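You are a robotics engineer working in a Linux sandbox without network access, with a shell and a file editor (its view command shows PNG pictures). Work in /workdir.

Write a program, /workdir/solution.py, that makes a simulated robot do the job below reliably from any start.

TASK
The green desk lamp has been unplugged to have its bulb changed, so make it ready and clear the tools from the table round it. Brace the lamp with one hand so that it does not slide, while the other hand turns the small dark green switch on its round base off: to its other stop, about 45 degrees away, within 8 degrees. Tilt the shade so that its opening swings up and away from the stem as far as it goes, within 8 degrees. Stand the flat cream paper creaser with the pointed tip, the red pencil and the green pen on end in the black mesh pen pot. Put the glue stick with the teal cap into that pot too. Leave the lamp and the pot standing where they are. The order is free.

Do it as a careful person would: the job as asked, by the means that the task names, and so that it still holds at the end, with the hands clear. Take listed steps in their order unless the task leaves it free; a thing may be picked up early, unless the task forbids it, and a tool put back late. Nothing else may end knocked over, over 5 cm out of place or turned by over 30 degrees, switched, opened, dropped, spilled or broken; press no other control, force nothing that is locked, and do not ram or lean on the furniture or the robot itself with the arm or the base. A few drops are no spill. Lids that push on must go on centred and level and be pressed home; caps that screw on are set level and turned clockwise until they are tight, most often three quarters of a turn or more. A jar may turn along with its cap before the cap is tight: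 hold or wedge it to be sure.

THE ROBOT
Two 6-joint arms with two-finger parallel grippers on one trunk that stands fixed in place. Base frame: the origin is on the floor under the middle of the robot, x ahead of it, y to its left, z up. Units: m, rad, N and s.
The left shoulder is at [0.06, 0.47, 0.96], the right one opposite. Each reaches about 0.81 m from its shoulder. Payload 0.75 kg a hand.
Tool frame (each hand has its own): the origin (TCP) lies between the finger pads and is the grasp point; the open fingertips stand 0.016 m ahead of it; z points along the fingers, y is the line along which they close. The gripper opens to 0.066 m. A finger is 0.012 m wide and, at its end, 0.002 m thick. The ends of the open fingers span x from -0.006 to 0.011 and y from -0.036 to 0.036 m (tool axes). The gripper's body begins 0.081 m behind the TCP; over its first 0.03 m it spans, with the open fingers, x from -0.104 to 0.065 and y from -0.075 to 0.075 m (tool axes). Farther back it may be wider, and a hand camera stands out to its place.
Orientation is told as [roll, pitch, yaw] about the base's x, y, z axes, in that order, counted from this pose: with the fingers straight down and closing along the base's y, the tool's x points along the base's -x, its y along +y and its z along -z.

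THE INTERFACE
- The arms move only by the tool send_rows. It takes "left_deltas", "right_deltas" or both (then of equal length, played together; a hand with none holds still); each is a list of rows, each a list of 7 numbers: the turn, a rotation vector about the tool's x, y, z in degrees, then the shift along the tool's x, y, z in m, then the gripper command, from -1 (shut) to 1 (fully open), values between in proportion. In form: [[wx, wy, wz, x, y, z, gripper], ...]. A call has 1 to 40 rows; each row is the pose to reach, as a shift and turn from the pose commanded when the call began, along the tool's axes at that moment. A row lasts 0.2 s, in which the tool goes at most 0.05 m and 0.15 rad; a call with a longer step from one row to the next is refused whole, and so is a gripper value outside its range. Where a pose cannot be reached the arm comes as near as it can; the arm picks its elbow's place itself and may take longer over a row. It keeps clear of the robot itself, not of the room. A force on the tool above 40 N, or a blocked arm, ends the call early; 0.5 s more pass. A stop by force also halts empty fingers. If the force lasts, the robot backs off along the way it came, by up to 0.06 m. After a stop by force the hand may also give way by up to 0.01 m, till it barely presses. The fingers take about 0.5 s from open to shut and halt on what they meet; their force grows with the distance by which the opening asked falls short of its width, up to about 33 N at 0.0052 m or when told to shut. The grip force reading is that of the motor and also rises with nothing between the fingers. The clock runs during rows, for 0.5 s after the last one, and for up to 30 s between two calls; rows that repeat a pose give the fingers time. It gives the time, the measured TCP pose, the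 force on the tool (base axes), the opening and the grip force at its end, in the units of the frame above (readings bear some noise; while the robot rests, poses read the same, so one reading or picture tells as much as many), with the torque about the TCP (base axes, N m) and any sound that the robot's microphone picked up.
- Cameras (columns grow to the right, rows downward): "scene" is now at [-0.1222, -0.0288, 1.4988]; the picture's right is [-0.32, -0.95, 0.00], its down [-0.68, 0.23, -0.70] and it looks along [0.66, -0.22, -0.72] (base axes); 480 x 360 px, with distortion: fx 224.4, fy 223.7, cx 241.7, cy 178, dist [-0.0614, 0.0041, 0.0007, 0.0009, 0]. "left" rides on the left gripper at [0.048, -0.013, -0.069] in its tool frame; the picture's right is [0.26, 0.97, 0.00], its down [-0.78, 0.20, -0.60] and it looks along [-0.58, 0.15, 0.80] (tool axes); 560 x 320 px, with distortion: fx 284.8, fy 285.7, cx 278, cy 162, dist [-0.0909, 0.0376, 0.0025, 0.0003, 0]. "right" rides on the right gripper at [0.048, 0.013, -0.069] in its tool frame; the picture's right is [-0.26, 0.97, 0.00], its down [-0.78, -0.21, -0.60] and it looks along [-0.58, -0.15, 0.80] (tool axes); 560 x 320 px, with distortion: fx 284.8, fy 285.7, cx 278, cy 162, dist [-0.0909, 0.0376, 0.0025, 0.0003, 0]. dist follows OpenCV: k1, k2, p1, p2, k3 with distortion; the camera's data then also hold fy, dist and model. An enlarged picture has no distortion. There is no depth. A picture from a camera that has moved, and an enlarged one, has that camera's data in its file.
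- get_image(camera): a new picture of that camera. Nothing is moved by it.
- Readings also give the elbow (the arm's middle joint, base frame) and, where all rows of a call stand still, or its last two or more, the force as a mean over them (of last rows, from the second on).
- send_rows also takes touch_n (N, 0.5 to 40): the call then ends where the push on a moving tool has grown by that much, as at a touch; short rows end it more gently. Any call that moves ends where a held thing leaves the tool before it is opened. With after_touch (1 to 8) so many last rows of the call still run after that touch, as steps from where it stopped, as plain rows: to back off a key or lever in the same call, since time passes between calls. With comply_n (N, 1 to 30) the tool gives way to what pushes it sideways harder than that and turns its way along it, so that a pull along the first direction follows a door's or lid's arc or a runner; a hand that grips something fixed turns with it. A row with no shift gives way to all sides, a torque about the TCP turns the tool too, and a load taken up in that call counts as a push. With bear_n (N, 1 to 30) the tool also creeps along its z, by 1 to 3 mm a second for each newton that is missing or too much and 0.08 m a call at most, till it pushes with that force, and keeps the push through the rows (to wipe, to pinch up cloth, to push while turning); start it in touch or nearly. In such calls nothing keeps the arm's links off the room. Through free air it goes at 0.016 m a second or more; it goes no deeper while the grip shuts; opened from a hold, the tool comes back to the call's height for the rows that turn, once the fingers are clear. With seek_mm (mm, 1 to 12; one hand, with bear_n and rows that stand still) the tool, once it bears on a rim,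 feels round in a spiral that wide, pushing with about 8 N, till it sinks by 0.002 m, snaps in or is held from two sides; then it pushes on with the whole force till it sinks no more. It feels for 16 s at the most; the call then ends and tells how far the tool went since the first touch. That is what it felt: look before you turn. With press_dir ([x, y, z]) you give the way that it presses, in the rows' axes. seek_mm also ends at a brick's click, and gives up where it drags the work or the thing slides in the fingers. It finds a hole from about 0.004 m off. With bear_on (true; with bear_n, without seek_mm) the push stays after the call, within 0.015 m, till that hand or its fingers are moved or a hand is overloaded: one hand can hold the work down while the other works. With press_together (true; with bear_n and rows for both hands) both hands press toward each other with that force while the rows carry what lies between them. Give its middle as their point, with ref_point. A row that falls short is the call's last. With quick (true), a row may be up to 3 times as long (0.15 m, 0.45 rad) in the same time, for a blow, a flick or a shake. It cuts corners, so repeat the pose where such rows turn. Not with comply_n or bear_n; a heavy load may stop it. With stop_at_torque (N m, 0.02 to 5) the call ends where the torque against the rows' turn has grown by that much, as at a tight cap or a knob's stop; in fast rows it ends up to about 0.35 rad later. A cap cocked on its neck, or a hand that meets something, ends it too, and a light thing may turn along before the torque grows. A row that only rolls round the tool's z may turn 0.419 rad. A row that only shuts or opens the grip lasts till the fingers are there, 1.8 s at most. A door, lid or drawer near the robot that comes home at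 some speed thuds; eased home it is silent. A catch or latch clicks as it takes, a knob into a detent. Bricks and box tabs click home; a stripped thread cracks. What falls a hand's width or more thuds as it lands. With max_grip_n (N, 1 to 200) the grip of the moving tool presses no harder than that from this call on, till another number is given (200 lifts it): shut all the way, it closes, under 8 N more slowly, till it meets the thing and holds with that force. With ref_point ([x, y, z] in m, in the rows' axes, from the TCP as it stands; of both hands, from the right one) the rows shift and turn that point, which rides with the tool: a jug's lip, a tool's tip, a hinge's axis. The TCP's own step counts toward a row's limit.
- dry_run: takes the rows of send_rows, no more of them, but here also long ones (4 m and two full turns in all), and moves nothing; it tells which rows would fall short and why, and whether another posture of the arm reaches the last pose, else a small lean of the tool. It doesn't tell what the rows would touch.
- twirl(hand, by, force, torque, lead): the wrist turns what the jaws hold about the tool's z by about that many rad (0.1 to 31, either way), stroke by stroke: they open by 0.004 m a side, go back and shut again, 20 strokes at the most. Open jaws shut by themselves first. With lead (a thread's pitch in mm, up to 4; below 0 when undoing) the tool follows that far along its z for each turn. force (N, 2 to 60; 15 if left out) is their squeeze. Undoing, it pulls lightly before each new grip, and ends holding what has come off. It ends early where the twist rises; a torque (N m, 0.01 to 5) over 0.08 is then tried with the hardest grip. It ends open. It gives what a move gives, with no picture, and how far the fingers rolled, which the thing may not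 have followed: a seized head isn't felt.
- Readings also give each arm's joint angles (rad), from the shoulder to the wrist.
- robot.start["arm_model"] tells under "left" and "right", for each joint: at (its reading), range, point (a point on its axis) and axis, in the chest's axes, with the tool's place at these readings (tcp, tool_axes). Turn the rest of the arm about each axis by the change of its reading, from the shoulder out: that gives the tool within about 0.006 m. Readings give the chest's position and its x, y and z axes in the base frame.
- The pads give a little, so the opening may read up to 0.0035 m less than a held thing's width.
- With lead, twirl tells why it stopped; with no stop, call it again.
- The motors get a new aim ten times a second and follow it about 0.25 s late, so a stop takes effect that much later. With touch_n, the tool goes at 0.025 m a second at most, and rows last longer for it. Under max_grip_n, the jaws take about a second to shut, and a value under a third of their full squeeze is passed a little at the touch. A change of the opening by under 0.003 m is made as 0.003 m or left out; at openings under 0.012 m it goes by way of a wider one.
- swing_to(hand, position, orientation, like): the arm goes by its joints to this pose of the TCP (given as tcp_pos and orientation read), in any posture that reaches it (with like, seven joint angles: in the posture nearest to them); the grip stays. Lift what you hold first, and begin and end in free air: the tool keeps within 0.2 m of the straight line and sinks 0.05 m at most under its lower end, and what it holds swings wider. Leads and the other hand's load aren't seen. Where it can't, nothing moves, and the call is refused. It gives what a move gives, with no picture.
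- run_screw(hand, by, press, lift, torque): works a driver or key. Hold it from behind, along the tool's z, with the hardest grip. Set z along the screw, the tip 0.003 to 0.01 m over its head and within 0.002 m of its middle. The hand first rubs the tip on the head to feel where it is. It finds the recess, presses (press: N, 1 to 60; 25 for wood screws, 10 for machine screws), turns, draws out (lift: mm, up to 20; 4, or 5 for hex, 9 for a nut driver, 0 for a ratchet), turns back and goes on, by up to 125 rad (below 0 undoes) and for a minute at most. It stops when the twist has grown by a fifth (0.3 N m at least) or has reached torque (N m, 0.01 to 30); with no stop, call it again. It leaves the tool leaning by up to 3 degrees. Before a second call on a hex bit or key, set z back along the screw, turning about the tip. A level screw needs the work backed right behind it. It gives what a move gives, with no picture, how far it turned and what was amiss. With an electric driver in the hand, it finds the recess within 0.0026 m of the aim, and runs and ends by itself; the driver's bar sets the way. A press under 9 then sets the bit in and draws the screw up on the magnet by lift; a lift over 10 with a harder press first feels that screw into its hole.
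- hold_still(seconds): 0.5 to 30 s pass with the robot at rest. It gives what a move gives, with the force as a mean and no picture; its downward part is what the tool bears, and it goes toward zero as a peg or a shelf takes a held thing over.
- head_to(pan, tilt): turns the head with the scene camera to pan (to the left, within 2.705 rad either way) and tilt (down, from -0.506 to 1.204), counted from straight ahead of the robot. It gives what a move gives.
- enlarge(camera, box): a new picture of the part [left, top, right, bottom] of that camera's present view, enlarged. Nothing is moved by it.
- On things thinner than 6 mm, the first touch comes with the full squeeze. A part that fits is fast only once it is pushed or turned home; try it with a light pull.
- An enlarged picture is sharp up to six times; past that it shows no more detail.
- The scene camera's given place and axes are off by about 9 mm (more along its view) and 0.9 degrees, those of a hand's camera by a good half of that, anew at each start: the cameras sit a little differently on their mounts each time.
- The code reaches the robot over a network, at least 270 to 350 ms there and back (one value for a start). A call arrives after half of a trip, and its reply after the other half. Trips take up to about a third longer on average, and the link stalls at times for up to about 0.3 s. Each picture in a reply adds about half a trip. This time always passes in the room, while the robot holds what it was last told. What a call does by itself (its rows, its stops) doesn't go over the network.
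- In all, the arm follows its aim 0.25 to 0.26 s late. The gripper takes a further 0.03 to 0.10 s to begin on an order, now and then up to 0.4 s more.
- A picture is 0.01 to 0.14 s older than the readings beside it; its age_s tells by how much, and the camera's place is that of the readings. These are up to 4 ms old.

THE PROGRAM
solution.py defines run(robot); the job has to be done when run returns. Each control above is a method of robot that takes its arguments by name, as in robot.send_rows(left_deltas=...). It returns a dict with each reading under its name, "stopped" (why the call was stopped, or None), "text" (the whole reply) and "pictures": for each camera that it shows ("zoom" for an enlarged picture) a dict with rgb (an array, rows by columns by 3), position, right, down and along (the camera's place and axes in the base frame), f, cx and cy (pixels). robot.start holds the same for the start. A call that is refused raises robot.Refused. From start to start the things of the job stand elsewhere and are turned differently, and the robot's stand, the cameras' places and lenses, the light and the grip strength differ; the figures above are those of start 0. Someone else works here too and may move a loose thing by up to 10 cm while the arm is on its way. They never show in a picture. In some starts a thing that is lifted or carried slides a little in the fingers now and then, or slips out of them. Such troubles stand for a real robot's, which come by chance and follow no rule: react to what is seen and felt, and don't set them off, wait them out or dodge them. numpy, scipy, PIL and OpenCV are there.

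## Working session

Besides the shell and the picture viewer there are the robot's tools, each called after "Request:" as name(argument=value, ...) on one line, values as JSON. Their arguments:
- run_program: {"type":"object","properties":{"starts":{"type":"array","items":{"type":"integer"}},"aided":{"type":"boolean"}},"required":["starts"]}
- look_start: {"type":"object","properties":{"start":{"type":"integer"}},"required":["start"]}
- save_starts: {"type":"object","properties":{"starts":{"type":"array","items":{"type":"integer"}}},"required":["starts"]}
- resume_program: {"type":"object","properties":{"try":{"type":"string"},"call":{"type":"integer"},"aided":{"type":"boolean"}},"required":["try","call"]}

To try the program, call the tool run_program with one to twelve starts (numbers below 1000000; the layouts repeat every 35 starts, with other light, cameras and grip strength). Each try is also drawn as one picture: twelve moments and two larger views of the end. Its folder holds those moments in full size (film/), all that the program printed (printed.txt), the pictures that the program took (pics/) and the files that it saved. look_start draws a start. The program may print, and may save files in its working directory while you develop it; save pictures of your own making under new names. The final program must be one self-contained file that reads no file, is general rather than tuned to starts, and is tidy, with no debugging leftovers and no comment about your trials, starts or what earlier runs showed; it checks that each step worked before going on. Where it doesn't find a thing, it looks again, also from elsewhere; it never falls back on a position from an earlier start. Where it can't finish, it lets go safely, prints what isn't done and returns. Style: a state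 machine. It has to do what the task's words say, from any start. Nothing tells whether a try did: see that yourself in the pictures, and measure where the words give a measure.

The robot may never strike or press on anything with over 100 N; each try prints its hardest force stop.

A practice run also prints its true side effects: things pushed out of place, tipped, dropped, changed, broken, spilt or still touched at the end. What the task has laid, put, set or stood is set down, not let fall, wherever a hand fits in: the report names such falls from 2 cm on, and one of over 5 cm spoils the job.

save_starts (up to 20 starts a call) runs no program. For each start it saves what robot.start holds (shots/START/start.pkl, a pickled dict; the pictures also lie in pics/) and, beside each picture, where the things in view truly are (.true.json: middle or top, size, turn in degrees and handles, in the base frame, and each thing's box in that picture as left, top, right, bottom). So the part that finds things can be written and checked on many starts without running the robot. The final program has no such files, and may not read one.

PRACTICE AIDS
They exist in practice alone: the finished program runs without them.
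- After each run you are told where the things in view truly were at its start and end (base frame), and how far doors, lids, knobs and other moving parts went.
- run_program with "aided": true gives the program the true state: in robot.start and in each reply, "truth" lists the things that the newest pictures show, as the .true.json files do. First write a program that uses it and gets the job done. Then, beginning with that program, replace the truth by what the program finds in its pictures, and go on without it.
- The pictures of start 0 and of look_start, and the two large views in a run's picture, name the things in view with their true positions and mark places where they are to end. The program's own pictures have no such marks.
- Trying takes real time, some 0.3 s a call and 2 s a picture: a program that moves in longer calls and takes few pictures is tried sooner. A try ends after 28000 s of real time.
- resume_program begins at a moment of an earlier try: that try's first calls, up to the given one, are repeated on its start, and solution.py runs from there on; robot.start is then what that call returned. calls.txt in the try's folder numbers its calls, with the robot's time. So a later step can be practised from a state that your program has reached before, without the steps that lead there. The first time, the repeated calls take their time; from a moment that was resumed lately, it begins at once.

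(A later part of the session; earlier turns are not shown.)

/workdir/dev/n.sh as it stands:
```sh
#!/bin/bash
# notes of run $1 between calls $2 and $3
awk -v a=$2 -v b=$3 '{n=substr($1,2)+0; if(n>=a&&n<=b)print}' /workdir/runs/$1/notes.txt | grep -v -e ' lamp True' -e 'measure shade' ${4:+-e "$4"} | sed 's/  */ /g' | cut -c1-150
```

Request:
run_program(starts=[175,143,138,151,152,153], aided=true)

```text
start 175: the program ran to its end; ended at 803 s after 279 calls; force stops 0; side effects: none; picture: runs/025_start175/film.png
truly, at the start (base frame, m): green desk lamp middle [0.53, -0.03, 0.939], turned -90.0 degrees; lamp switch middle [0.512, 0.039, 0.79], turned to 45.0 degrees (shut 0.0, open 45.0); lamp shade middle [0.492, -0.05, 1.063], turned to 0.1 degrees (shut -35.0, open 20.0); bone folder middle [0.522, -0.172, 0.752], turned 163.0 degrees; pen pot middle [0.44, 0.14, 0.799], turned 108.0 degrees; pencil middle [0.321, 0.111, 0.754], turned 112.0 degrees; pen middle [0.353, -0.069, 0.755], turned 175.0 degrees; glue stick middle [0.411, -0.014, 0.798], turned 170.0 degrees
truly, at the end (base frame, m): green desk lamp middle [0.529, -0.03, 0.939], turned -90.0 degrees; lamp switch middle [0.504, 0.045, 0.782], turned to -0.0 degrees (shut 0.0, open 45.0); lamp shade middle [0.462, -0.049, 1.095], turned to -34.6 degrees (shut -35.0, open 20.0); bone folder middle [0.457, 0.151, 0.839], turned -3.0 degrees; pen pot middle [0.438, 0.144, 0.799], turned 106.0 degrees; pencil middle [0.421, 0.14, 0.826], turned 46.0 degrees; pen middle [0.43, 0.135, 0.814], turned -71.0 degrees; glue stick middle [0.452, 0.127, 0.802], turned 127.0 degrees
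truly, parts that move: lamp switch turns from 0 (shut) to 45 (open) degrees: 45 at the start, 0 to 45 on the way, -0 at the end; lamp shade turns from -35 (shut) to 20 (open) degrees: 0.1 at the start, -35 to 0.7 on the way, -34.6 at the end; glue gun switch slides from 0 (shut) to 7 (open) mm: 0 at the start, 0 to 0 on the way, 0 at the end
Setback in enter: the pen did not pass the pot's mouth freely.
Setback in enter: the paper creaser did not pass the pot's mouth freely.
Setback in enter: the pencil did not pass the pot's mouth freely.
The job is done.

start 143: the program ran to its end; ended at 827 s after 288 calls; force stops 0; side effects: none; picture: runs/025_start143/film.png
truly, at the start (base frame, m): green desk lamp middle [0.506, -0.047, 0.939], turned -2.0 degrees; lamp switch middle [0.436, -0.062, 0.79], turned to 45.0 degrees (shut 0.0, open 45.0); lamp shade middle [0.524, -0.085, 1.063], turned to 0.0 degrees (shut -35.0, open 20.0); bone folder middle [0.485, -0.286, 0.752], turned -107.0 degrees; pen pot middle [0.496, 0.248, 0.799], turned 10.0 degrees; pencil middle [0.299, 0.256, 0.754], turned 87.0 degrees; pen middle [0.383, 0.096, 0.755], turned -28.0 degrees; glue stick middle [0.337, -0.059, 0.798], turned -98.0 degrees
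truly, at the end (base frame, m): green desk lamp middle [0.507, -0.044, 0.939], turned 5.0 degrees; lamp switch middle [0.435, -0.076, 0.782], turned to -0.0 degrees (shut 0.0, open 45.0); lamp shade middle [0.532, -0.108, 1.094], turned to -33.3 degrees (shut -35.0, open 20.0); bone folder middle [0.485, 0.247, 0.827], turned -35.0 degrees; pen pot middle [0.497, 0.248, 0.799], turned 10.0 degrees; pencil middle [0.483, 0.262, 0.838], turned 27.0 degrees; pen middle [0.5, 0.244, 0.813], turned -54.0 degrees; glue stick middle [0.52, 0.248, 0.802], turned -21.0 degrees
truly, parts that move: lamp switch turns from 0 (shut) to 45 (open) degrees: 45 at the start, -0 to 45 on the way, -0 at the end; lamp shade turns from -35 (shut) to 20 (open) degrees: 0 at the start, -33.6 to 0.7 on the way, -33.3 at the end; glue gun switch slides from 0 (shut) to 7 (open) mm: 0 at the start, 0 to 0 on the way, 0 at the end; glue gun trigger slides from 0 (shut) to 12 (open) mm: -0 at the start, -0 to -0 on the way, -0 at the end
Setback in enter: the pen did not pass the pot's mouth freely.
Setback in enter: the paper creaser did not pass the pot's mouth freely.
Setback in enter: the pencil did not pass the pot's mouth freely.
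The job is done.

start 138: the program ran to its end; ended at 880 s after 314 calls; force stops 0; side effects: none; picture: runs/025_start138/film.png
truly, at the start (base frame, m): green desk lamp middle [0.51, -0.012, 0.941], turned 112.0 degrees; lamp shade middle [0.539, 0.021, 1.063], turned to 1.0 degrees (shut -35.0, open 20.0); bone folder middle [0.44, -0.277, 0.752], turned -86.0 degrees; pen pot middle [0.472, 0.212, 0.799], turned -164.0 degrees; pencil middle [0.379, 0.371, 0.754], turned -15.0 degrees; pen middle [0.31, 0.074, 0.755], turned -93.0 degrees; glue stick middle [0.329, -0.03, 0.798], turned -19.0 degrees
truly, at the end (base frame, m): green desk lamp middle [0.505, -0.01, 0.941], turned 113.0 degrees; lamp switch middle [0.556, -0.069, 0.783], turned to -0.0 degrees (shut 0.0, open 45.0); lamp shade middle [0.561, 0.036, 1.096], turned to -34.7 degrees (shut -35.0, open 20.0); bone folder middle [0.451, 0.208, 0.829], turned 91.0 degrees; pen pot middle [0.469, 0.222, 0.799], turned -171.0 degrees; pencil middle [0.466, 0.21, 0.826], turned 93.0 degrees; pen middle [0.467, 0.206, 0.814], turned 150.0 degrees; glue stick middle [0.487, 0.228, 0.802], turned 65.0 degrees
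truly, parts that move: lamp shade turns from -35 (shut) to 20 (open) degrees: 1 at the start, -35 to 2.1 on the way, -34.7 at the end; lamp switch turns from 0 (shut) to 45 (open) degrees: 45 at the start, 0 to 45 on the way, -0 at the end; glue gun switch slides from 0 (shut) to 7 (open) mm: 0 at the start, 0 to 0 on the way, 0 at the end
Setback in reach: the pen is not where it was.
Setback in enter: the pen did not pass the pot's mouth freely.
Setback in insert: the paper creaser did not go down into the pot.
Setback in aim: there is no way into the pot with the paper creaser.
Setback in aim: there is no way into the pot with the paper creaser.
Setback in enter: the pencil did not pass the pot's mouth freely.
The job is done.

start 151: the program ran to its end; ended at 887 s after 301 calls; force stops 0; side effects: none; picture: runs/025_start151/film.png
truly, at the start (base frame, m): green desk lamp middle [0.463, -0.016, 0.939], turned 175.0 degrees; lamp switch middle [0.534, -0.005, 0.79], turned to 45.0 degrees (shut 0.0, open 45.0); lamp shade middle [0.447, 0.023, 1.063], turned to 0.1 degrees (shut -35.0, open 20.0); bone folder middle [0.373, -0.237, 0.752], turned 31.0 degrees; pen pot middle [0.412, 0.349, 0.799], turned -161.0 degrees; pencil middle [0.341, 0.234, 0.754], turned 179.0 degrees; pen middle [0.264, 0.135, 0.755], turned 112.0 degrees; glue stick middle [0.25, -0.076, 0.798], turned 72.0 degrees
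truly, at the end (base frame, m): green desk lamp middle [0.464, -0.014, 0.939], turned 174.0 degrees; lamp switch middle [0.541, 0.004, 0.782], turned to -0.0 degrees (shut 0.0, open 45.0); lamp shade middle [0.451, 0.055, 1.095], turned to -34.7 degrees (shut -35.0, open 20.0); bone folder middle [0.42, 0.343, 0.827], turned 133.0 degrees; pen pot middle [0.409, 0.35, 0.799], turned -160.0 degrees; pencil middle [0.433, 0.351, 0.83], turned -46.0 degrees; pen middle [0.417, 0.338, 0.814], turned 58.0 degrees; glue stick middle [0.393, 0.338, 0.803], turned -8.0 degrees
truly, parts that move: lamp switch turns from 0 (shut) to 45 (open) degrees: 45 at the start, 0 to 45 on the way, -0 at the end; lamp shade turns from -35 (shut) to 20 (open) degrees: 0.1 at the start, -35 to 0.8 on the way, -34.7 at the end; glue gun trigger slides from 0 (shut) to 12 (open) mm: -0 at the start, -0 to -0 on the way, -0 at the end
Setback in insert: the pen did not go down into the pot.
Setback in enter: the paper creaser did not pass the pot's mouth freely.
Setback in enter: the pencil did not pass the pot's mouth freely.
The job is done.

start 152: the program ran to its end; ended at 846 s after 289 calls; force stops 0; side effects: none; picture: runs/025_start152/film.png
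truly, at the start (base frame, m): green desk lamp middle [0.519, -0.074, 0.939], turned 21.0 degrees; lamp switch middle [0.461, -0.115, 0.79], turned to 45.0 degrees (shut 0.0, open 45.0); lamp shade middle [0.551, -0.102, 1.063], turned to 0.1 degrees (shut -35.0, open 20.0); bone folder middle [0.409, -0.267, 0.752], turned -167.0 degrees; pen pot middle [0.458, 0.282, 0.799], turned -4.0 degrees; pencil middle [0.342, 0.288, 0.754], turned 65.0 degrees; pen middle [0.308, -0.135, 0.755], turned 96.0 degrees; glue stick middle [0.374, -0.114, 0.798], turned 35.0 degrees
truly, at the end (base frame, m): green desk lamp middle [0.52, -0.073, 0.939], turned 23.0 degrees; lamp switch middle [0.462, -0.126, 0.782], turned to -0.0 degrees (shut 0.0, open 45.0); lamp shade middle [0.564, -0.127, 1.095], turned to -34.7 degrees (shut -35.0, open 20.0); bone folder middle [0.467, 0.266, 0.826], turned 153.0 degrees; pen pot middle [0.458, 0.282, 0.799], turned -4.0 degrees; pencil middle [0.479, 0.278, 0.833], turned 101.0 degrees; pen middle [0.47, 0.287, 0.815], turned 85.0 degrees; glue stick middle [0.452, 0.3, 0.802], turned 131.0 degrees
truly, parts that move: lamp switch turns from 0 (shut) to 45 (open) degrees: 45 at the start, 0 to 45 on the way, -0 at the end; lamp shade turns from -35 (shut) to 20 (open) degrees: 0.1 at the start, -34.9 to 0.7 on the way, -34.7 at the end; glue gun switch slides from 0 (shut) to 7 (open) mm: 0 at the start, 0 to 0 on the way, 0 at the end; glue gun trigger slides from 0 (shut) to 12 (open) mm: -0 at the start, -0 to -0 on the way, -0 at the end
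Setback in enter: the pen did not pass the pot's mouth freely.
Setback in enter: the paper creaser did not pass the pot's mouth freely.
Setback in enter: the pencil did not pass the pot's mouth freely.
The job is done.

start 153: the program ran to its end; ended at 1067 s after 377 calls; force stops 0; side effects: none; picture: runs/025_start153/film.png
truly, at the start (base frame, m): green desk lamp middle [0.48, 0.02, 0.939], turned -90.0 degrees; lamp switch middle [0.462, 0.089, 0.79], turned to 45.0 degrees (shut 0.0, open 45.0); lamp shade middle [0.442, 0.0, 1.063], turned to 0.1 degrees (shut -35.0, open 20.0); bone folder middle [0.403, -0.203, 0.752], turned -108.0 degrees; pen pot middle [0.362, 0.314, 0.799], turned 88.0 degrees; pencil middle [0.382, 0.198, 0.754], turned 0.0 degrees; pen middle [0.301, 0.02, 0.755], turned 147.0 degrees; glue stick middle [0.314, -0.113, 0.798], turned -148.0 degrees
truly, at the end (base frame, m): green desk lamp middle [0.48, 0.017, 0.939], turned -92.0 degrees; lamp switch middle [0.456, 0.093, 0.782], turned to -0.0 degrees (shut 0.0, open 45.0); lamp shade middle [0.413, 0.0, 1.095], turned to -34.4 degrees (shut -35.0, open 20.0); bone folder middle [0.372, 0.319, 0.839], turned 105.0 degrees; pen pot middle [0.356, 0.309, 0.799], turned 88.0 degrees; pencil middle [0.368, 0.296, 0.825], turned 104.0 degrees; pen middle [0.358, 0.295, 0.815], turned -145.0 degrees; glue stick middle [0.332, 0.31, 0.802], turned -61.0 degrees
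truly, parts that move: lamp switch turns from 0 (shut) to 45 (open) degrees: 45 at the start, 0 to 45 on the way, -0 at the end; lamp shade turns from -35 (shut) to 20 (open) degrees: 0.1 at the start, -35 to 0.6 on the way, -34.4 at the end
Setback in enter: the pen did not pass the pot's mouth freely.
Setback in take: the right arm was stopped: stopped in row 8 (right hand): the held thing left the tool; the commanded pose is now the measured one.
Setback in insert: the pencil did not go down into the pot.
Setback in aim: there is no way into the pot with the pencil.
Setback in aim: there is no way into the pot with the pencil.
Setback in aim: the left arm was stopped: stopped in row 12 (left hand): the held thing left the tool; the commanded pose is now the measured one.
The job is done.
```

```bash
cd /workdir/runs && for r in 025_start175 025_start143 025_start138 025_start151 025_start152 025_start153; do echo "-- $r"; grep -e SPOIL -e ' foot ' $r/notes.txt | sed -e 's/  */ /g' -e 's/foot \S* //' | tr '\n' ' '; echo; done; cd ../dev; c=$(grep SPOIL ../runs/025_start153/notes.txt | tail -1 | awk '{print substr($1,2)}'); ./n.sh 025_start153 $c $((c+32)) | grep -v -e ' table ' -e ' look '
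```

```text
-- 025_start175
#65 dev [-1,-1,1] gap [15] #68 dev [1,-1,3] gap [15] #159 SPOIL rim [-20,-7,0] #163 dev [1,-4,8] gap [-6] #172 dev [0,0,1] gap [13] #175 dev [-1,0,-1] gap [13] #202 SPOIL rim [10,17,0] #208 dev [0,3,9] gap [-4] #219 dev [0,-1,0] gap [10] #222 dev [1,-3,-3] gap [10] #250 SPOIL rim [-9,13,0] #255 dev [0,-6,15] gap [-5] #265 dev [-1,-1,-1] gap [11] #268 dev [-1,0,-1] gap [11] 
-- 025_start143
#66 dev [2,0,1] gap [15] #69 dev [2,0,2] gap [15] #154 SPOIL rim [-29,3,0] #158 dev [2,-6,15] gap [-6] #167 dev [0,-1,0] gap [15] #170 dev [1,0,0] gap [16] #219 SPOIL cap [20,10,0] #223 dev [2,-3,14] gap [-8] #232 dev [0,0,1] gap [12] #235 dev [-1,0,1] gap [12] #261 SPOIL cap [20,-15,0] #265 dev [6,-5,15] gap [-15] #274 dev [1,0,0] gap [12] #277 dev [1,-6,1] gap [12] 
-- 025_start138
#66 dev [0,1,0] gap [21] #69 dev [0,0,1] gap [21] #165 SPOIL rim [-20,-7,0] #169 dev [3,-8,13] gap [-6] #179 dev [0,0,0] gap [15] #182 dev [1,0,0] gap [15] #210 SPOIL rim [-4,-21,0] #215 dev [-1,0,2] gap [-11] #218 dev [-1,1,-1] gap [-19] #253 dev [1,-1,1] gap [10] #256 dev [-2,-1,1] gap [9] #284 SPOIL cap [19,-2,0] #289 dev [2,-5,13] gap [-7] #300 dev [0,0,0] gap [12] #303 dev [1,-1,1] gap [12] 
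-- 025_start151
#66 dev [-1,-2,0] gap [21] #69 dev [2,-1,1] gap [22] #157 SPOIL rim [20,7,0] #162 dev [2,1,1] gap [-7] #165 dev [2,1,3] gap [-10] #175 dev [0,1,0] gap [12] #178 dev [-1,0,0] gap [12] #230 SPOIL rim [-10,17,0] #234 dev [3,-3,13] gap [-7] #243 dev [0,1,0] gap [13] #246 dev [-1,-1,-1] gap [12] #271 SPOIL cap [-37,-23,0] #275 dev [4,-5,11] gap [-16] #287 dev [-1,0,1] gap [9] #290 dev [0,2,1] gap [9] 
-- 025_start152
#64 dev [0,0,0] gap [15] #67 dev [0,-1,2] gap [15] #154 SPOIL rim [16,-14,0] #158 dev [4,3,6] gap [-6] #167 dev [1,-1,0] gap [15] #170 dev [1,-2,1] gap [15] #219 SPOIL cap [-5,31,0] #223 dev [3,-4,16] gap [-11] #233 dev [-1,1,3] gap [14] #236 dev [0,1,0] gap [14] #262 SPOIL cap [-26,17,0] #266 dev [5,-5,15] gap [-13] #275 dev [-1,0,2] gap [11] #278 dev [2,1,2] gap [10] 
-- 025_start153
#64 dev [1,0,0] gap [21] #67 dev [1,0,1] gap [22] #156 SPOIL rim [20,-7,0] #160 dev [4,-5,11] gap [-4] #169 dev [0,0,0] gap [11] #172 dev [1,0,1] gap [11] #236 SPOIL cap [-24,-12,0] #241 dev [3,1,3] gap [-9] #244 dev [-1,1,0] gap [-9] #271 SPOIL cap [1,-23,0] #275 dev [2,-3,3] gap [-7] #278 dev [67,68,71] gap [-7] #313 dev [3,-1,1] gap [15] #316 dev [2,0,2] gap [15] #363 dev [-1,0,0] gap [12] #366 dev [-2,2,-1] gap [12] 
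#271 grip pencil c0.41 s1.88 [331,324,959] [ 0.11 0.09 -0.99] [0,1,0,1,0,1,-1,0] T[329,318,964] y37 t81
#271 pot True [361,317,750] [0.351 1. ] T[358,311,799] y89 t0
#271 SPOIL cap [1,-23,0]
#271 == enter pencil t776 cpu180 mb382
#272 l [336,301,1013] miss [0,0,0] F3 n9
#273 l [343,302,983] miss [1,-2,3] F7 n9
#275 grip pencil c0.35 s1.82 [339,297,924] [ 0.13 0.1 -0.99] [-1,1,-2,-1,2,-2,1,-1] T[345,299,930] y36 t69
#275 pot True [361,317,750] [0.365 1. ] T[358,311,799] y89 t0
#275 foot [-7,-14,88] dev [2,-3,3] gap [-7]
#275 == insert pencil t784 cpu182 mb382
#276 l [353,309,906] miss [1,-1,2] F3 n9
#278 grip pencil c0.36 s0.97 [376,329,874] [ 0.62 0.59 -0.52] [-7,0,0,-50,0,1,0,1] T[373,324,876] y43 t32
#278 pot True [359,314,750] [0.342 0.97 ] T[356,309,799] y88 t0
#278 foot [70,66,80] dev [67,68,71] gap [-7]
#278 !! the pencil did not go down into the pot
#278 == recover pencil t792 cpu184 mb382
#280 l [337,300,1022] miss [1,0,-2] F7 n9
#280 == aim pencil t801 cpu184 mb382
#280 !! there is no way into the pot with the pencil
#280 == recover pencil t801 cpu184 mb382
#281 == aim pencil t803 cpu184 mb382
#281 !! there is no way into the pot with the pencil
#281 == recover pencil t803 cpu184 mb382
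#282 == put_down pencil t805 cpu184 mb382
#283 l [283,83,828] miss [1,-1,2] F2 n5
#285 grip pencil c0.47 s1.09 [291,125,819] [0.19 0.98 0.04] [0,0,2,-2,-1,-2,2,0] T[287,120,816] y79 t20
#286 l [283,84,781] miss [0,0,0] F3 n9
#287 l [283,82,767] miss [1,-2,2] F9 n9
#288 l open 0.02 0.02
#288 == review pencil t824 cpu187 mb382
#289 l [286,100,818] miss [-1,-3,0] F11 n9
#290 l [303,470,1155] miss [2,0,-2] F4 n3
#293 pot True [360,314,750] [0.374 1. ] T[356,309,799] y88 t0
#293 == choose pencil t834 cpu190 mb382
#293 == reach pencil t834 cpu190 mb382
#293 grasp l az-73 t0 4.32 [-52,0,12]
#294 l open 0.03 0.03
#295 l [281,75,818] miss [-2,2,-3] F9 n2
#297 near pencil c0.95 s1.50 [290,124,754] [0.17 0.99 0. ] [-1,-1,0] T[287,119,754] y81 t18
#297 == take pencil t850 cpu195 mb382
#298 l [282,69,778] miss [0,-3,2] F4 n9
#299 l [280,72,776] miss [-1,0,0] F2 n2
#300 l [281,70,766] miss [-1,-2,2] F5 n9
#301 l open 0.00 0.01
#301 lift [20,0,5]
#302 l [298,68,772] miss [-2,-2,1] F7 n9
#303 l [298,67,825] miss [0,-1,-1] F7 n9
```

```bash
cd /workdir/dev; ./n.sh 025_start138 198 232 | grep -v -e ' table ' -e ' look '; ./n.sh 025_start153 313 345 | grep -v -e ' table ' -e ' look ' | head -60
```

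```text
#198 r [430,-214,776] miss [-1,-2,0] F10 n9
#199 r [432,-211,776] miss [1,2,0] F11 n2
#200 r [432,-212,776] miss [1,1,0] F8 n2
#201 r [430,-213,764] miss [-1,0,0] F9 n9
#202 r open 0.00 0.02
#202 lift [28,-28,5]
#203 r [459,-243,768] miss [0,-1,-1] F1 n9
#204 r [458,-243,821] miss [-1,0,-2] F5 n9
#206 grip paper creaser c0.79 s1.11 [461,-307,811] [ 0.05 -1. 0.02] [1,0,-2,1,1,-2,0,0] T[467,-307,809] y-87 t0
#206 == aim paper creaser t588 cpu143 mb370
#206 insert r az46 t89 0.54 [-16,-9,9] [ 0.138 -0.08 0.987]
#208 r [484,173,1020] miss [2,-1,-5] F2 n7
#210 grip paper creaser c0.18 s0.74 [480,184,957] [-0.2 0.01 -0.98] [0,0,2,5,0,-1,-1,-2] T[487,183,954] y172 t84
#210 pot True [468,213,750] [0.252 1. ] T[472,212,799] y-165 t0
#210 SPOIL rim [-4,-21,0]
#210 == enter paper creaser t607 cpu148 mb370
#211 r [476,154,1013] miss [0,1,-2] F17 n9
#212 r [476,154,1014] miss [-1,0,-1] F3 n2
#213 r [471,156,984] miss [-1,0,2] F7 n9
#215 grip paper creaser c0.09 s0.76 [471,172,919] [-0.14 0.09 -0.99] [1,0,2,0,1,-1,0,0] T[475,167,917] y169 t85
#215 pot True [467,214,750] [0.288 0.88 ] T[472,214,799] y-166 t0
#215 foot [-9,-38,87] dev [-1,0,2] gap [-11]
#215 == insert paper creaser t618 cpu150 mb370
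#216 r [461,163,906] miss [-1,1,-1] F15 n9
#218 grip paper creaser c0.24 s0.68 [460,177,841] [-0.15 0.05 -0.99] [1,0,3,2,-1,0,-1,0] T[465,175,841] y170 t85
#218 pot True [466,223,750] [0.255 0.79 ] T[471,222,799] y-172 t0
#218 foot [-18,-40,8] dev [-1,1,-1] gap [-19]
#218 !! the paper creaser did not go down into the pot
#218 == recover paper creaser t625 cpu152 mb370
#220 r [475,156,1025] miss [-1,1,-1] F11 n9
#220 == aim paper creaser t634 cpu152 mb370
#220 !! there is no way into the pot with the paper creaser
#220 == recover paper creaser t634 cpu152 mb370
#221 == aim paper creaser t636 cpu152 mb370
#221 !! there is no way into the pot with the paper creaser
#221 == recover paper creaser t636 cpu152 mb370
#222 == put_down paper creaser t638 cpu152 mb370
#223 r [330,-12,828] miss [1,0,1] F4 n7
#225 grip paper creaser c0.10 s1.00 [343,-80,824] [ 0.18 -0.98 0.05] [3,0,2,2,-1,-3,0,-2] T[350,-80,817] y-79 t1
#226 r [330,-12,782] miss [1,0,1] F6 n9
#227 r [330,-12,782] miss [1,0,1] F3 n2
#228 r [330,-11,773] miss [0,1,7] F8 n9
#229 r open 0.04 0.04
#229 == review paper creaser t661 cpu156 mb370
#230 r [329,-11,828] miss [-1,1,1] F10 n9
#231 r [300,-469,1159] miss [0,1,1] F1 n3
#313 grip pencil c0.52 s1.74 [362,313,919] [ 0.01 0.14 -0.99] [2,0,1,1,0,-1,1,-2] T[359,309,921] y87 t82
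#313 pot True [359,315,750] [0.353 1. ] T[356,309,799] y88 t0
#313 foot [3,12,86] dev [3,-1,1] gap [15]
#313 == insert pencil t890 cpu204 mb382
#314 l [360,330,899] miss [0,0,2] F3 n9
#316 grip pencil c0.32 s1.74 [360,326,844] [ 0.01 0.15 -0.99] [2,1,0,0,0,0,0,0] T[358,322,846] y85 t81
#316 pot True [359,314,750] [0.346 1. ] T[356,309,799] y88 t0
#316 foot [3,25,11] dev [2,0,2] gap [15]
#316 == release pencil t898 cpu205 mb382
#317 l open 0.02 0.02
#318 l [360,356,929] miss [0,0,0] F8 n9
#319 l [360,356,968] miss [1,0,-1] F5 n9
#319 == check_pot pencil t909 cpu206 mb382
#320 l [360,384,993] miss [-1,0,-1] F6 n2
#321 l open 0.07 0.07
#323 l [303,471,1159] miss [2,1,1] F4 n2
#326 pot True [359,314,750] [0.353 1. ] T[356,309,799] y88 t0
#327 inpot glue stick c0.60 s2.00 [335,315,802] [-0. -0. 1.] T[332,310,802] y-61 t0
#327 inpot pen c0.37 s2.00 [360,309,822] [ 0.19 -0.23 -0.95] T[358,299,814] y-137 t67
#327 inpot pencil c0.72 s2.00 [372,302,825] [-0.15 0.54 -0.83] T[369,297,826] y106 t57
#327 == choose pencil t920 cpu212 mb382
#327 == reach paper creaser t920 cpu212 mb382
#327 grasp l az167 t30 2.40 [38,0,36]
#328 l open 0.04 0.04
#329 l [451,402,814] miss [0,0,2] F16 n2
#331 near paper creaser c0.85 s1.89 [375,418,752] [ 0.97 -0.24 0. ] [0,-1,-1] T[372,413,752] y-14 t180
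#331 == take paper creaser t943 cpu220 mb382
#332 l [427,406,773] miss [-1,1,0] F9 n9
#333 l [426,407,765] miss [2,0,2] F8 n9
#334 l open 0.00 0.02
#334 lift [0,0,60]
#335 l [427,404,824] miss [2,-1,-1] F17 n9
#337 grip paper creaser c0.85 s1.21 [377,417,811] [ 0.97 -0.24 -0.01] [-1,0,-1,1,0,-1,1,-1] T[374,412,811] y-14 t180
#337 == aim paper creaser t955 cpu222 mb382
#337 insert l az-115 t60 0.89 [22,13,9] [-0.138 0.08 0.987]
#338 STOPPED stopped in row 12 (left hand): the held thing left the tool; the commanded pose is now the measured one
#338 !! the left arm was stopped: stopped in row 12 (left hand): the held thing left the tool; the commanded pose is now the measured one
#338 == recover paper creaser t963 cpu224 mb382
#339 == review paper creaser t964 cpu224 mb382
#340 l [302,470,1159] miss [1,0,2] F2 n2
#344 pot True [359,315,750] [0.332 1. ] T[356,309,799] y88 t0
#344 inpot paper creaser c0.27 s1.00 [325,307,838] [ 0.06 0.1 -0.99] T[391,425,752] y-40 t180
#344 == choose paper creaser t970 cpu226 mb382
#344 == reach paper creaser t970 cpu226 mb382
#344 grasp l az-40 t30 3.66 [53,0,45]
#345 l open 0.04 0.04
```

```bash
cd /workdir && awk 'length>120' src/*.py; cat src/*.py > solution.py && cp solution.py dev/final_026.py && python3 -c "import ast;ast.parse(open('solution.py').read())" && grep -c -i -e truth -e 'open(' -e pickle -e SPOIL solution.py; md5sum solution.py
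```

```text
0
cdeb1b7b3d8d6e0c7561198c5c36cbe5  solution.py
```

Request:
run_program(starts=[210,221,222,223,224,225,226,227,228,229,230,231])

```text
start 210: the program ran to its end; ended at 855 s after 269 calls; force stops 0; side effects: none; picture: runs/026_start210/film.png
truly, at the start (base frame, m): green desk lamp middle [0.53, -0.03, 0.939], turned -90.0 degrees; lamp shade middle [0.492, -0.05, 1.063], turned to 0.1 degrees (shut -35.0, open 20.0); bone folder middle [0.522, -0.172, 0.752], turned 163.0 degrees; pen pot middle [0.44, 0.14, 0.799], turned 108.0 degrees; pencil middle [0.321, 0.111, 0.754], turned 112.0 degrees; pen middle [0.353, -0.069, 0.755], turned 175.0 degrees; glue stick middle [0.411, -0.014, 0.798], turned 170.0 degrees
truly, at the end (base frame, m): green desk lamp middle [0.53, -0.031, 0.939], turned -91.0 degrees; lamp switch middle [0.505, 0.044, 0.782], turned to -0.0 degrees (shut 0.0, open 45.0); lamp shade middle [0.463, -0.049, 1.093], turned to -33.0 degrees (shut -35.0, open 20.0); bone folder middle [0.445, 0.153, 0.828], turned -153.0 degrees; pen pot middle [0.44, 0.14, 0.799], turned 108.0 degrees; pencil middle [0.429, 0.162, 0.84], turned 26.0 degrees; pen middle [0.435, 0.137, 0.814], turned -115.0 degrees; glue stick middle [0.451, 0.128, 0.803], turned 122.0 degrees
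truly, parts that move: lamp shade turns from -35 (shut) to 20 (open) degrees: 0.1 at the start, -33.6 to 0.8 on the way, -33 at the end; lamp switch turns from 0 (shut) to 45 (open) degrees: 45 at the start, 0 to 45 on the way, -0 at the end; glue gun switch slides from 0 (shut) to 7 (open) mm: 0 at the start, 0 to 0 on the way, 0 at the end
The job is done.

start 221: the program ran to its end; ended at 812 s after 272 calls; force stops 0; side effects: none; picture: runs/026_start221/film.png
truly, at the start (base frame, m): green desk lamp middle [0.463, -0.016, 0.939], turned 175.0 degrees; lamp shade middle [0.447, 0.023, 1.063], turned to 0.1 degrees (shut -35.0, open 20.0); bone folder middle [0.373, -0.237, 0.752], turned 31.0 degrees; pen pot middle [0.412, 0.349, 0.799], turned -161.0 degrees; pencil middle [0.341, 0.234, 0.754], turned 179.0 degrees; pen middle [0.264, 0.135, 0.755], turned 112.0 degrees; glue stick middle [0.25, -0.076, 0.798], turned 72.0 degrees
truly, at the end (base frame, m): green desk lamp middle [0.463, -0.015, 0.939], turned 174.0 degrees; lamp switch middle [0.539, 0.004, 0.782], turned to -0.0 degrees (shut 0.0, open 45.0); lamp shade middle [0.45, 0.054, 1.095], turned to -34.7 degrees (shut -35.0, open 20.0); bone folder middle [0.425, 0.347, 0.827], turned 149.0 degrees; pen pot middle [0.412, 0.349, 0.799], turned -161.0 degrees; pencil middle [0.435, 0.358, 0.831], turned -32.0 degrees; pen middle [0.423, 0.343, 0.813], turned 90.0 degrees; glue stick middle [0.393, 0.336, 0.802], turned -16.0 degrees
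truly, parts that move: lamp shade turns from -35 (shut) to 20 (open) degrees: 0.1 at the start, -35 to 0.8 on the way, -34.7 at the end; lamp switch turns from 0 (shut) to 45 (open) degrees: 45 at the start, 0 to 45 on the way, -0 at the end; glue gun trigger slides from 0 (shut) to 12 (open) mm: -0 at the start, -0 to -0 on the way, -0 at the end
The job is done.

start 222: the program ran to its end; ended at 792 s after 262 calls; force stops 0; side effects: none; picture: runs/026_start222/film.png
truly, at the start (base frame, m): green desk lamp middle [0.519, -0.074, 0.939], turned 21.0 degrees; lamp switch middle [0.461, -0.115, 0.79], turned to 45.0 degrees (shut 0.0, open 45.0); lamp shade middle [0.551, -0.102, 1.063], turned to 0.1 degrees (shut -35.0, open 20.0); bone folder middle [0.409, -0.267, 0.752], turned -167.0 degrees; pen pot middle [0.458, 0.282, 0.799], turned -4.0 degrees; pencil middle [0.342, 0.288, 0.754], turned 65.0 degrees; pen middle [0.308, -0.135, 0.755], turned 96.0 degrees; glue stick middle [0.374, -0.114, 0.798], turned 35.0 degrees
truly, at the end (base frame, m): green desk lamp middle [0.515, -0.076, 0.939], turned 22.0 degrees; lamp switch middle [0.455, -0.127, 0.782], turned to -0.0 degrees (shut 0.0, open 45.0); lamp shade middle [0.558, -0.13, 1.095], turned to -34.7 degrees (shut -35.0, open 20.0); bone folder middle [0.448, 0.273, 0.828], turned 83.0 degrees; pen pot middle [0.458, 0.282, 0.799], turned -4.0 degrees; pencil middle [0.439, 0.27, 0.828], turned 81.0 degrees; pen middle [0.46, 0.289, 0.813], turned 45.0 degrees; glue stick middle [0.48, 0.282, 0.802], turned 170.0 degrees
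truly, parts that move: lamp switch turns from 0 (shut) to 45 (open) degrees: 45 at the start, 0 to 45 on the way, -0 at the end; lamp shade turns from -35 (shut) to 20 (open) degrees: 0.1 at the start, -35 to 0.7 on the way, -34.7 at the end; glue gun switch slides from 0 (shut) to 7 (open) mm: 0 at the start, 0 to 0 on the way, 0 at the end; glue gun trigger slides from 0 (shut) to 12 (open) mm: -0 at the start, -0 to -0 on the way, -0 at the end
The job is done.

start 223: the program ran to its end; ended at 794 s after 255 calls; force stops 0; side effects: none; picture: runs/026_start223/film.png
truly, at the start (base frame, m): green desk lamp middle [0.48, 0.02, 0.939], turned -90.0 degrees; lamp switch middle [0.462, 0.089, 0.79], turned to 45.0 degrees (shut 0.0, open 45.0); lamp shade middle [0.442, 0.0, 1.063], turned to 0.1 degrees (shut -35.0, open 20.0); bone folder middle [0.403, -0.203, 0.752], turned -108.0 degrees; pen pot middle [0.362, 0.314, 0.799], turned 88.0 degrees; pencil middle [0.382, 0.198, 0.754], turned 0.0 degrees; pen middle [0.301, 0.02, 0.755], turned 147.0 degrees; glue stick middle [0.314, -0.113, 0.798], turned -148.0 degrees
truly, at the end (base frame, m): green desk lamp middle [0.48, 0.018, 0.939], turned -91.0 degrees; lamp shade middle [0.413, 0.001, 1.095], turned to -34.2 degrees (shut -35.0, open 20.0); bone folder middle [0.37, 0.302, 0.828], turned 168.0 degrees; pen pot middle [0.362, 0.314, 0.799], turned 88.0 degrees; pencil middle [0.381, 0.315, 0.84], turned -65.0 degrees; pen middle [0.355, 0.314, 0.813], turned -165.0 degrees; glue stick middle [0.355, 0.332, 0.802], turned 121.0 degrees
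truly, parts that move: lamp switch turns from 0 (shut) to 45 (open) degrees: 45 at the start, 0 to 45 on the way, -0 at the end; lamp shade turns from -35 (shut) to 20 (open) degrees: 0.1 at the start, -35 to 0.7 on the way, -34.2 at the end
The job is done.

start 224: the program ran to its end; ended at 807 s after 267 calls; force stops 0; side effects: none; picture: runs/026_start224/film.png
truly, at the start (base frame, m): green desk lamp middle [0.464, -0.076, 0.939], turned 6.0 degrees; lamp switch middle [0.397, -0.101, 0.79], turned to 45.0 degrees (shut 0.0, open 45.0); lamp shade middle [0.488, -0.112, 1.063], turned to 0.1 degrees (shut -35.0, open 20.0); bone folder middle [0.49, -0.281, 0.752], turned 103.0 degrees; pen pot middle [0.286, 0.188, 0.799], turned -155.0 degrees; pencil middle [0.294, 0.338, 0.754], turned -46.0 degrees; pen middle [0.295, -0.031, 0.755], turned -64.0 degrees; glue stick middle [0.325, -0.273, 0.798], turned -144.0 degrees
truly, at the end (base frame, m): green desk lamp middle [0.464, -0.076, 0.939], turned 7.0 degrees; lamp switch middle [0.393, -0.11, 0.782], turned to -0.0 degrees (shut 0.0, open 45.0); lamp shade middle [0.491, -0.14, 1.095], turned to -34.7 degrees (shut -35.0, open 20.0); bone folder middle [0.276, 0.173, 0.83], turned -7.0 degrees; pen pot middle [0.286, 0.188, 0.799], turned -155.0 degrees; pencil middle [0.291, 0.167, 0.827], turned 58.0 degrees; pen middle [0.279, 0.189, 0.813], turned 32.0 degrees; glue stick middle [0.269, 0.203, 0.803], turned -107.0 degrees
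truly, parts that move: lamp switch turns from 0 (shut) to 45 (open) degrees: 45 at the start, 0 to 45 on the way, -0 at the end; lamp shade turns from -35 (shut) to 20 (open) degrees: 0.1 at the start, -35 to 0.9 on the way, -34.7 at the end; glue gun switch slides from 0 (shut) to 7 (open) mm: 0 at the start, 0 to 0 on the way, 0 at the end; glue gun trigger slides from 0 (shut) to 12 (open) mm: -0 at the start, -0 to -0 on the way, -0 at the end
The job is done.

start 225: the program ran to its end; ended at 798 s after 263 calls; force stops 0; side effects: none; picture: runs/026_start225/film.png
truly, at the start (base frame, m): green desk lamp middle [0.412, -0.003, 0.941], turned 105.0 degrees; lamp switch middle [0.444, -0.066, 0.791], turned to 45.0 degrees (shut 0.0, open 45.0); lamp shade middle [0.444, 0.026, 1.062], turned to 1.9 degrees (shut -35.0, open 20.0); bone folder middle [0.376, -0.281, 0.752], turned 20.0 degrees; pen pot middle [0.395, 0.288, 0.799], turned -170.0 degrees; pencil middle [0.327, 0.385, 0.754], turned -11.0 degrees; pen middle [0.25, 0.035, 0.755], turned -101.0 degrees; glue stick middle [0.252, -0.078, 0.798], turned -43.0 degrees
truly, at the end (base frame, m): green desk lamp middle [0.41, 0.001, 0.941], turned 106.0 degrees; lamp switch middle [0.452, -0.064, 0.783], turned to -0.0 degrees (shut 0.0, open 45.0); lamp shade middle [0.472, 0.04, 1.095], turned to -34.4 degrees (shut -35.0, open 20.0); bone folder middle [0.378, 0.292, 0.832], turned -152.0 degrees; pen pot middle [0.395, 0.288, 0.799], turned -170.0 degrees; pencil middle [0.409, 0.289, 0.836], turned 86.0 degrees; pen middle [0.398, 0.283, 0.812], turned 135.0 degrees; glue stick middle [0.386, 0.27, 0.803], turned -173.0 degrees
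truly, parts that move: lamp switch turns from 0 (shut) to 45 (open) degrees: 45 at the start, 0 to 45 on the way, -0 at the end; lamp shade turns from -35 (shut) to 20 (open) degrees: 1.9 at the start, -34.7 to 2.5 on the way, -34.4 at the end; glue gun switch slides from 0 (shut) to 7 (open) mm: 0 at the start, 0 to 0 on the way, 0 at the end
The job is done.

start 226: the program ran to its end; ended at 912 s after 297 calls; force stops 0; side effects: none; picture: runs/026_start226/film.png
truly, at the start (base frame, m): green desk lamp middle [0.455, 0.092, 0.939], turned -171.0 degrees; lamp switch middle [0.52, 0.121, 0.79], turned to 45.0 degrees (shut 0.0, open 45.0); lamp shade middle [0.429, 0.126, 1.063], turned to 0.1 degrees (shut -35.0, open 20.0); bone folder middle [0.509, -0.215, 0.752], turned 170.0 degrees; pen pot middle [0.501, 0.351, 0.799], turned 5.0 degrees; pencil middle [0.314, 0.272, 0.754], turned 87.0 degrees; pen middle [0.312, 0.068, 0.755], turned -68.0 degrees; glue stick middle [0.389, -0.114, 0.798], turned 57.0 degrees
truly, at the end (base frame, m): green desk lamp middle [0.454, 0.095, 0.939], turned -172.0 degrees; lamp switch middle [0.525, 0.131, 0.782], turned to -0.0 degrees (shut 0.0, open 45.0); lamp shade middle [0.426, 0.158, 1.095], turned to -34.7 degrees (shut -35.0, open 20.0); bone folder middle [0.503, 0.367, 0.839], turned -28.0 degrees; pen pot middle [0.501, 0.351, 0.799], turned 5.0 degrees; pencil middle [0.495, 0.334, 0.826], turned 107.0 degrees; pen middle [0.506, 0.342, 0.814], turned -179.0 degrees; glue stick middle [0.518, 0.362, 0.802], turned 74.0 degrees
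truly, parts that move: lamp switch turns from 0 (shut) to 45 (open) degrees: 45 at the start, 0 to 45 on the way, -0 at the end; lamp shade turns from -35 (shut) to 20 (open) degrees: 0.1 at the start, -35 to 0.7 on the way, -34.7 at the end
The job is done.

start 227: the program ran to its end; ended at 739 s after 243 calls; force stops 0; side effects: none; picture: runs/026_start227/film.png
truly, at the start (base frame, m): green desk lamp middle [0.474, -0.016, 0.939], turned 156.0 degrees; lamp shade middle [0.471, 0.027, 1.063], turned to 0.1 degrees (shut -35.0, open 20.0); bone folder middle [0.375, -0.22, 0.752], turned -57.0 degrees; pen pot middle [0.371, 0.207, 0.799], turned -74.0 degrees; pencil middle [0.311, 0.36, 0.754], turned 169.0 degrees; pen middle [0.277, 0.024, 0.755], turned 138.0 degrees; glue stick middle [0.311, -0.105, 0.798], turned 137.0 degrees
truly, at the end (base frame, m): green desk lamp middle [0.474, -0.015, 0.939], turned 156.0 degrees; lamp switch middle [0.553, -0.023, 0.782], turned to -0.0 degrees (shut 0.0, open 45.0); lamp shade middle [0.484, 0.054, 1.095], turned to -34.7 degrees (shut -35.0, open 20.0); bone folder middle [0.355, 0.201, 0.831], turned 149.0 degrees; pen pot middle [0.371, 0.207, 0.799], turned -74.0 degrees; pencil middle [0.382, 0.191, 0.826], turned 87.0 degrees; pen middle [0.366, 0.207, 0.812], turned -20.0 degrees; glue stick middle [0.364, 0.228, 0.802], turned -119.0 degrees
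truly, parts that move: lamp shade turns from -35 (shut) to 20 (open) degrees: 0.1 at the start, -35 to 0.8 on the way, -34.7 at the end; lamp switch turns from 0 (shut) to 45 (open) degrees: 45 at the start, 0 to 45 on the way, -0 at the end; glue gun switch slides from 0 (shut) to 7 (open) mm: 0 at the start, 0 to 0 on the way, 0 at the end; glue gun trigger slides from 0 (shut) to 12 (open) mm: -0 at the start, -0 to -0 on the way, -0 at the end
The job is done.

start 228: the program ran to its end; ended at 900 s after 292 calls; force stops 0; side effects: none; picture: runs/026_start228/film.png
truly, at the start (base frame, m): green desk lamp middle [0.48, 0.02, 0.939], turned -90.0 degrees; lamp shade middle [0.442, 0.0, 1.063], turned to 0.1 degrees (shut -35.0, open 20.0); bone folder middle [0.398, -0.254, 0.752], turned -174.0 degrees; pen pot middle [0.414, 0.328, 0.799], turned -102.0 degrees; pencil middle [0.292, 0.265, 0.754], turned 49.0 degrees; pen middle [0.246, -0.015, 0.755], turned 93.0 degrees; glue stick middle [0.361, -0.074, 0.798], turned 87.0 degrees
truly, at the end (base frame, m): green desk lamp middle [0.479, 0.018, 0.939], turned -91.0 degrees; lamp switch middle [0.454, 0.093, 0.782], turned to -0.0 degrees (shut 0.0, open 45.0); lamp shade middle [0.412, 0.0, 1.095], turned to -34.6 degrees (shut -35.0, open 20.0); bone folder middle [0.425, 0.319, 0.829], turned 94.0 degrees; pen pot middle [0.414, 0.328, 0.799], turned -101.0 degrees; pencil middle [0.425, 0.344, 0.827], turned -170.0 degrees; pen middle [0.418, 0.322, 0.813], turned -76.0 degrees; glue stick middle [0.402, 0.311, 0.803], turned 105.0 degrees
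truly, parts that move: lamp shade turns from -35 (shut) to 20 (open) degrees: 0.1 at the start, -35 to 0.7 on the way, -34.6 at the end; lamp switch turns from 0 (shut) to 45 (open) degrees: 45 at the start, 0 to 45 on the way, -0 at the end
Setback in reach: the pen is not where it was.
Setback in insert: the pencil did not go down into the pot.
The job is done.

start 229: the program ran to its end; ended at 938 s after 303 calls; force stops 0; side effects: none; picture: runs/026_start229/film.png
truly, at the start (base frame, m): green desk lamp middle [0.503, -0.061, 0.939], turned -81.0 degrees; lamp shade middle [0.469, -0.086, 1.063], turned to 0.1 degrees (shut -35.0, open 20.0); bone folder middle [0.518, -0.28, 0.752], turned 77.0 degrees; pen pot middle [0.495, 0.339, 0.799], turned -167.0 degrees; pencil middle [0.456, 0.129, 0.754], turned 41.0 degrees; pen middle [0.313, 0.018, 0.755], turned 64.0 degrees; glue stick middle [0.302, -0.158, 0.798], turned -131.0 degrees
truly, at the end (base frame, m): green desk lamp middle [0.501, -0.062, 0.939], turned -83.0 degrees; lamp switch middle [0.466, 0.009, 0.782], turned to -0.0 degrees (shut 0.0, open 45.0); lamp shade middle [0.437, -0.09, 1.095], turned to -34.7 degrees (shut -35.0, open 20.0); bone folder middle [0.484, 0.327, 0.828], turned -3.0 degrees; pen pot middle [0.495, 0.339, 0.799], turned -167.0 degrees; pencil middle [0.504, 0.316, 0.83], turned -117.0 degrees; pen middle [0.5, 0.34, 0.814], turned 6.0 degrees; glue stick middle [0.507, 0.357, 0.803], turned -86.0 degrees
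truly, parts that move: lamp shade turns from -35 (shut) to 20 (open) degrees: 0.1 at the start, -35 to 0.8 on the way, -34.7 at the end; lamp switch turns from 0 (shut) to 45 (open) degrees: 45 at the start, 0 to 45 on the way, -0 at the end; glue gun switch slides from 0 (shut) to 7 (open) mm: 0 at the start, 0 to 0 on the way, 0 at the end; glue gun trigger slides from 0 (shut) to 12 (open) mm: -0 at the start, -0 to -0 on the way, -0 at the end
The job is done.

start 230: the program ran to its end; ended at 760 s after 245 calls; force stops 0; side effects: none; picture: runs/026_start230/film.png
truly, at the start (base frame, m): green desk lamp middle [0.48, -0.03, 0.939], turned -90.0 degrees; lamp shade middle [0.442, -0.05, 1.063], turned to 0.1 degrees (shut -35.0, open 20.0); bone folder middle [0.426, -0.189, 0.752], turned -30.0 degrees; pen pot middle [0.456, 0.145, 0.799], turned 48.0 degrees; pencil middle [0.344, 0.2, 0.754], turned 76.0 degrees; pen middle [0.258, -0.037, 0.755], turned -109.0 degrees; glue stick middle [0.334, -0.005, 0.798], turned 74.0 degrees
truly, at the end (base frame, m): green desk lamp middle [0.481, -0.03, 0.939], turned -91.0 degrees; lamp switch middle [0.457, 0.045, 0.782], turned to -0.0 degrees (shut 0.0, open 45.0); lamp shade middle [0.415, -0.048, 1.094], turned to -33.7 degrees (shut -35.0, open 20.0); bone folder middle [0.456, 0.161, 0.828], turned -38.0 degrees; pen pot middle [0.456, 0.145, 0.799], turned 48.0 degrees; pencil middle [0.431, 0.133, 0.833], turned -96.0 degrees; pen middle [0.448, 0.142, 0.812], turned 67.0 degrees; glue stick middle [0.464, 0.123, 0.802], turned 104.0 degrees
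truly, parts that move: lamp shade turns from -35 (shut) to 20 (open) degrees: 0.1 at the start, -35 to 0.7 on the way, -33.7 at the end; lamp switch turns from 0 (shut) to 45 (open) degrees: 45 at the start, 0 to 45 on the way, -0 at the end
The job is done.

start 231: the program ran to its end; ended at 825 s after 284 calls; force stops 0; side effects: none; picture: runs/026_start231/film.png
truly, at the start (base frame, m): green desk lamp middle [0.532, -0.057, 0.941], turned 102.0 degrees; lamp shade middle [0.566, -0.029, 1.062], turned to 2.0 degrees (shut -35.0, open 20.0); bone folder middle [0.487, -0.226, 0.752], turned -31.0 degrees; pen pot middle [0.54, 0.243, 0.799], turned 160.0 degrees; pencil middle [0.407, 0.245, 0.754], turned 62.0 degrees; pen middle [0.344, 0.009, 0.755], turned -93.0 degrees; glue stick middle [0.356, -0.233, 0.798], turned -33.0 degrees
truly, at the end (base frame, m): green desk lamp middle [0.532, -0.05, 0.941], turned 99.0 degrees; lamp switch middle [0.565, -0.121, 0.783], turned to -0.0 degrees (shut 0.0, open 45.0); lamp shade middle [0.599, -0.021, 1.096], turned to -34.7 degrees (shut -35.0, open 20.0); bone folder middle [0.525, 0.228, 0.827], turned 89.0 degrees; pen pot middle [0.54, 0.243, 0.799], turned 160.0 degrees; pencil middle [0.544, 0.223, 0.83], turned 45.0 degrees; pen middle [0.548, 0.239, 0.812], turned -162.0 degrees; glue stick middle [0.55, 0.26, 0.802], turned -172.0 degrees
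truly, parts that move: lamp shade turns from -35 (shut) to 20 (open) degrees: 2 at the start, -35 to 3 on the way, -34.7 at the end; lamp switch turns from 0 (shut) to 45 (open) degrees: 45 at the start, 0 to 45 on the way, -0 at the end; glue gun trigger slides from 0 (shut) to 12 (open) mm: -0 at the start, -0 to -0 on the way, -0 at the end
The job is done.
```

```bash
cd /workdir && md5sum solution.py dev/final_026.py && cat src/*.py | md5sum && wc -l solution.py && ls runs | tail -15 && grep -n -i -E "truth|open\(|pickle|imwrite|savez|\.save\(|trial|start [0-9]" solution.py | head
```

```text
cdeb1b7b3d8d6e0c7561198c5c36cbe5  solution.py
cdeb1b7b3d8d6e0c7561198c5c36cbe5  dev/final_026.py
cdeb1b7b3d8d6e0c7561198c5c36cbe5  -
2145 solution.py
025_start152
025_start153
025_start175
026_start210
026_start221
026_start222
026_start223
026_start224
026_start225
026_start226
026_start227
026_start228
026_start229
026_start230
026_start231
566:        trials = rng.multivariate_normal(guess, shape, 60 * len(guess))
567:        trials[0] = guess
568:        best = trials[np.argsort(-score(trials, reach))[:6 * len(guess)]]
574:def best_apart(trials, scores, spacing, count):
575:    """The best few trials that differ from each other by more than the spacing."""
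576:    trials, chosen = trials[np.argsort(-scores)[:500]], []
577:    while len(trials) and len(chosen) < count:
578:        chosen.append(trials[0])
579:        trials = trials[np.any(np.abs(trials - trials[0]) > spacing, 1)]
583:def search(score, trials, spread, count=4):
```

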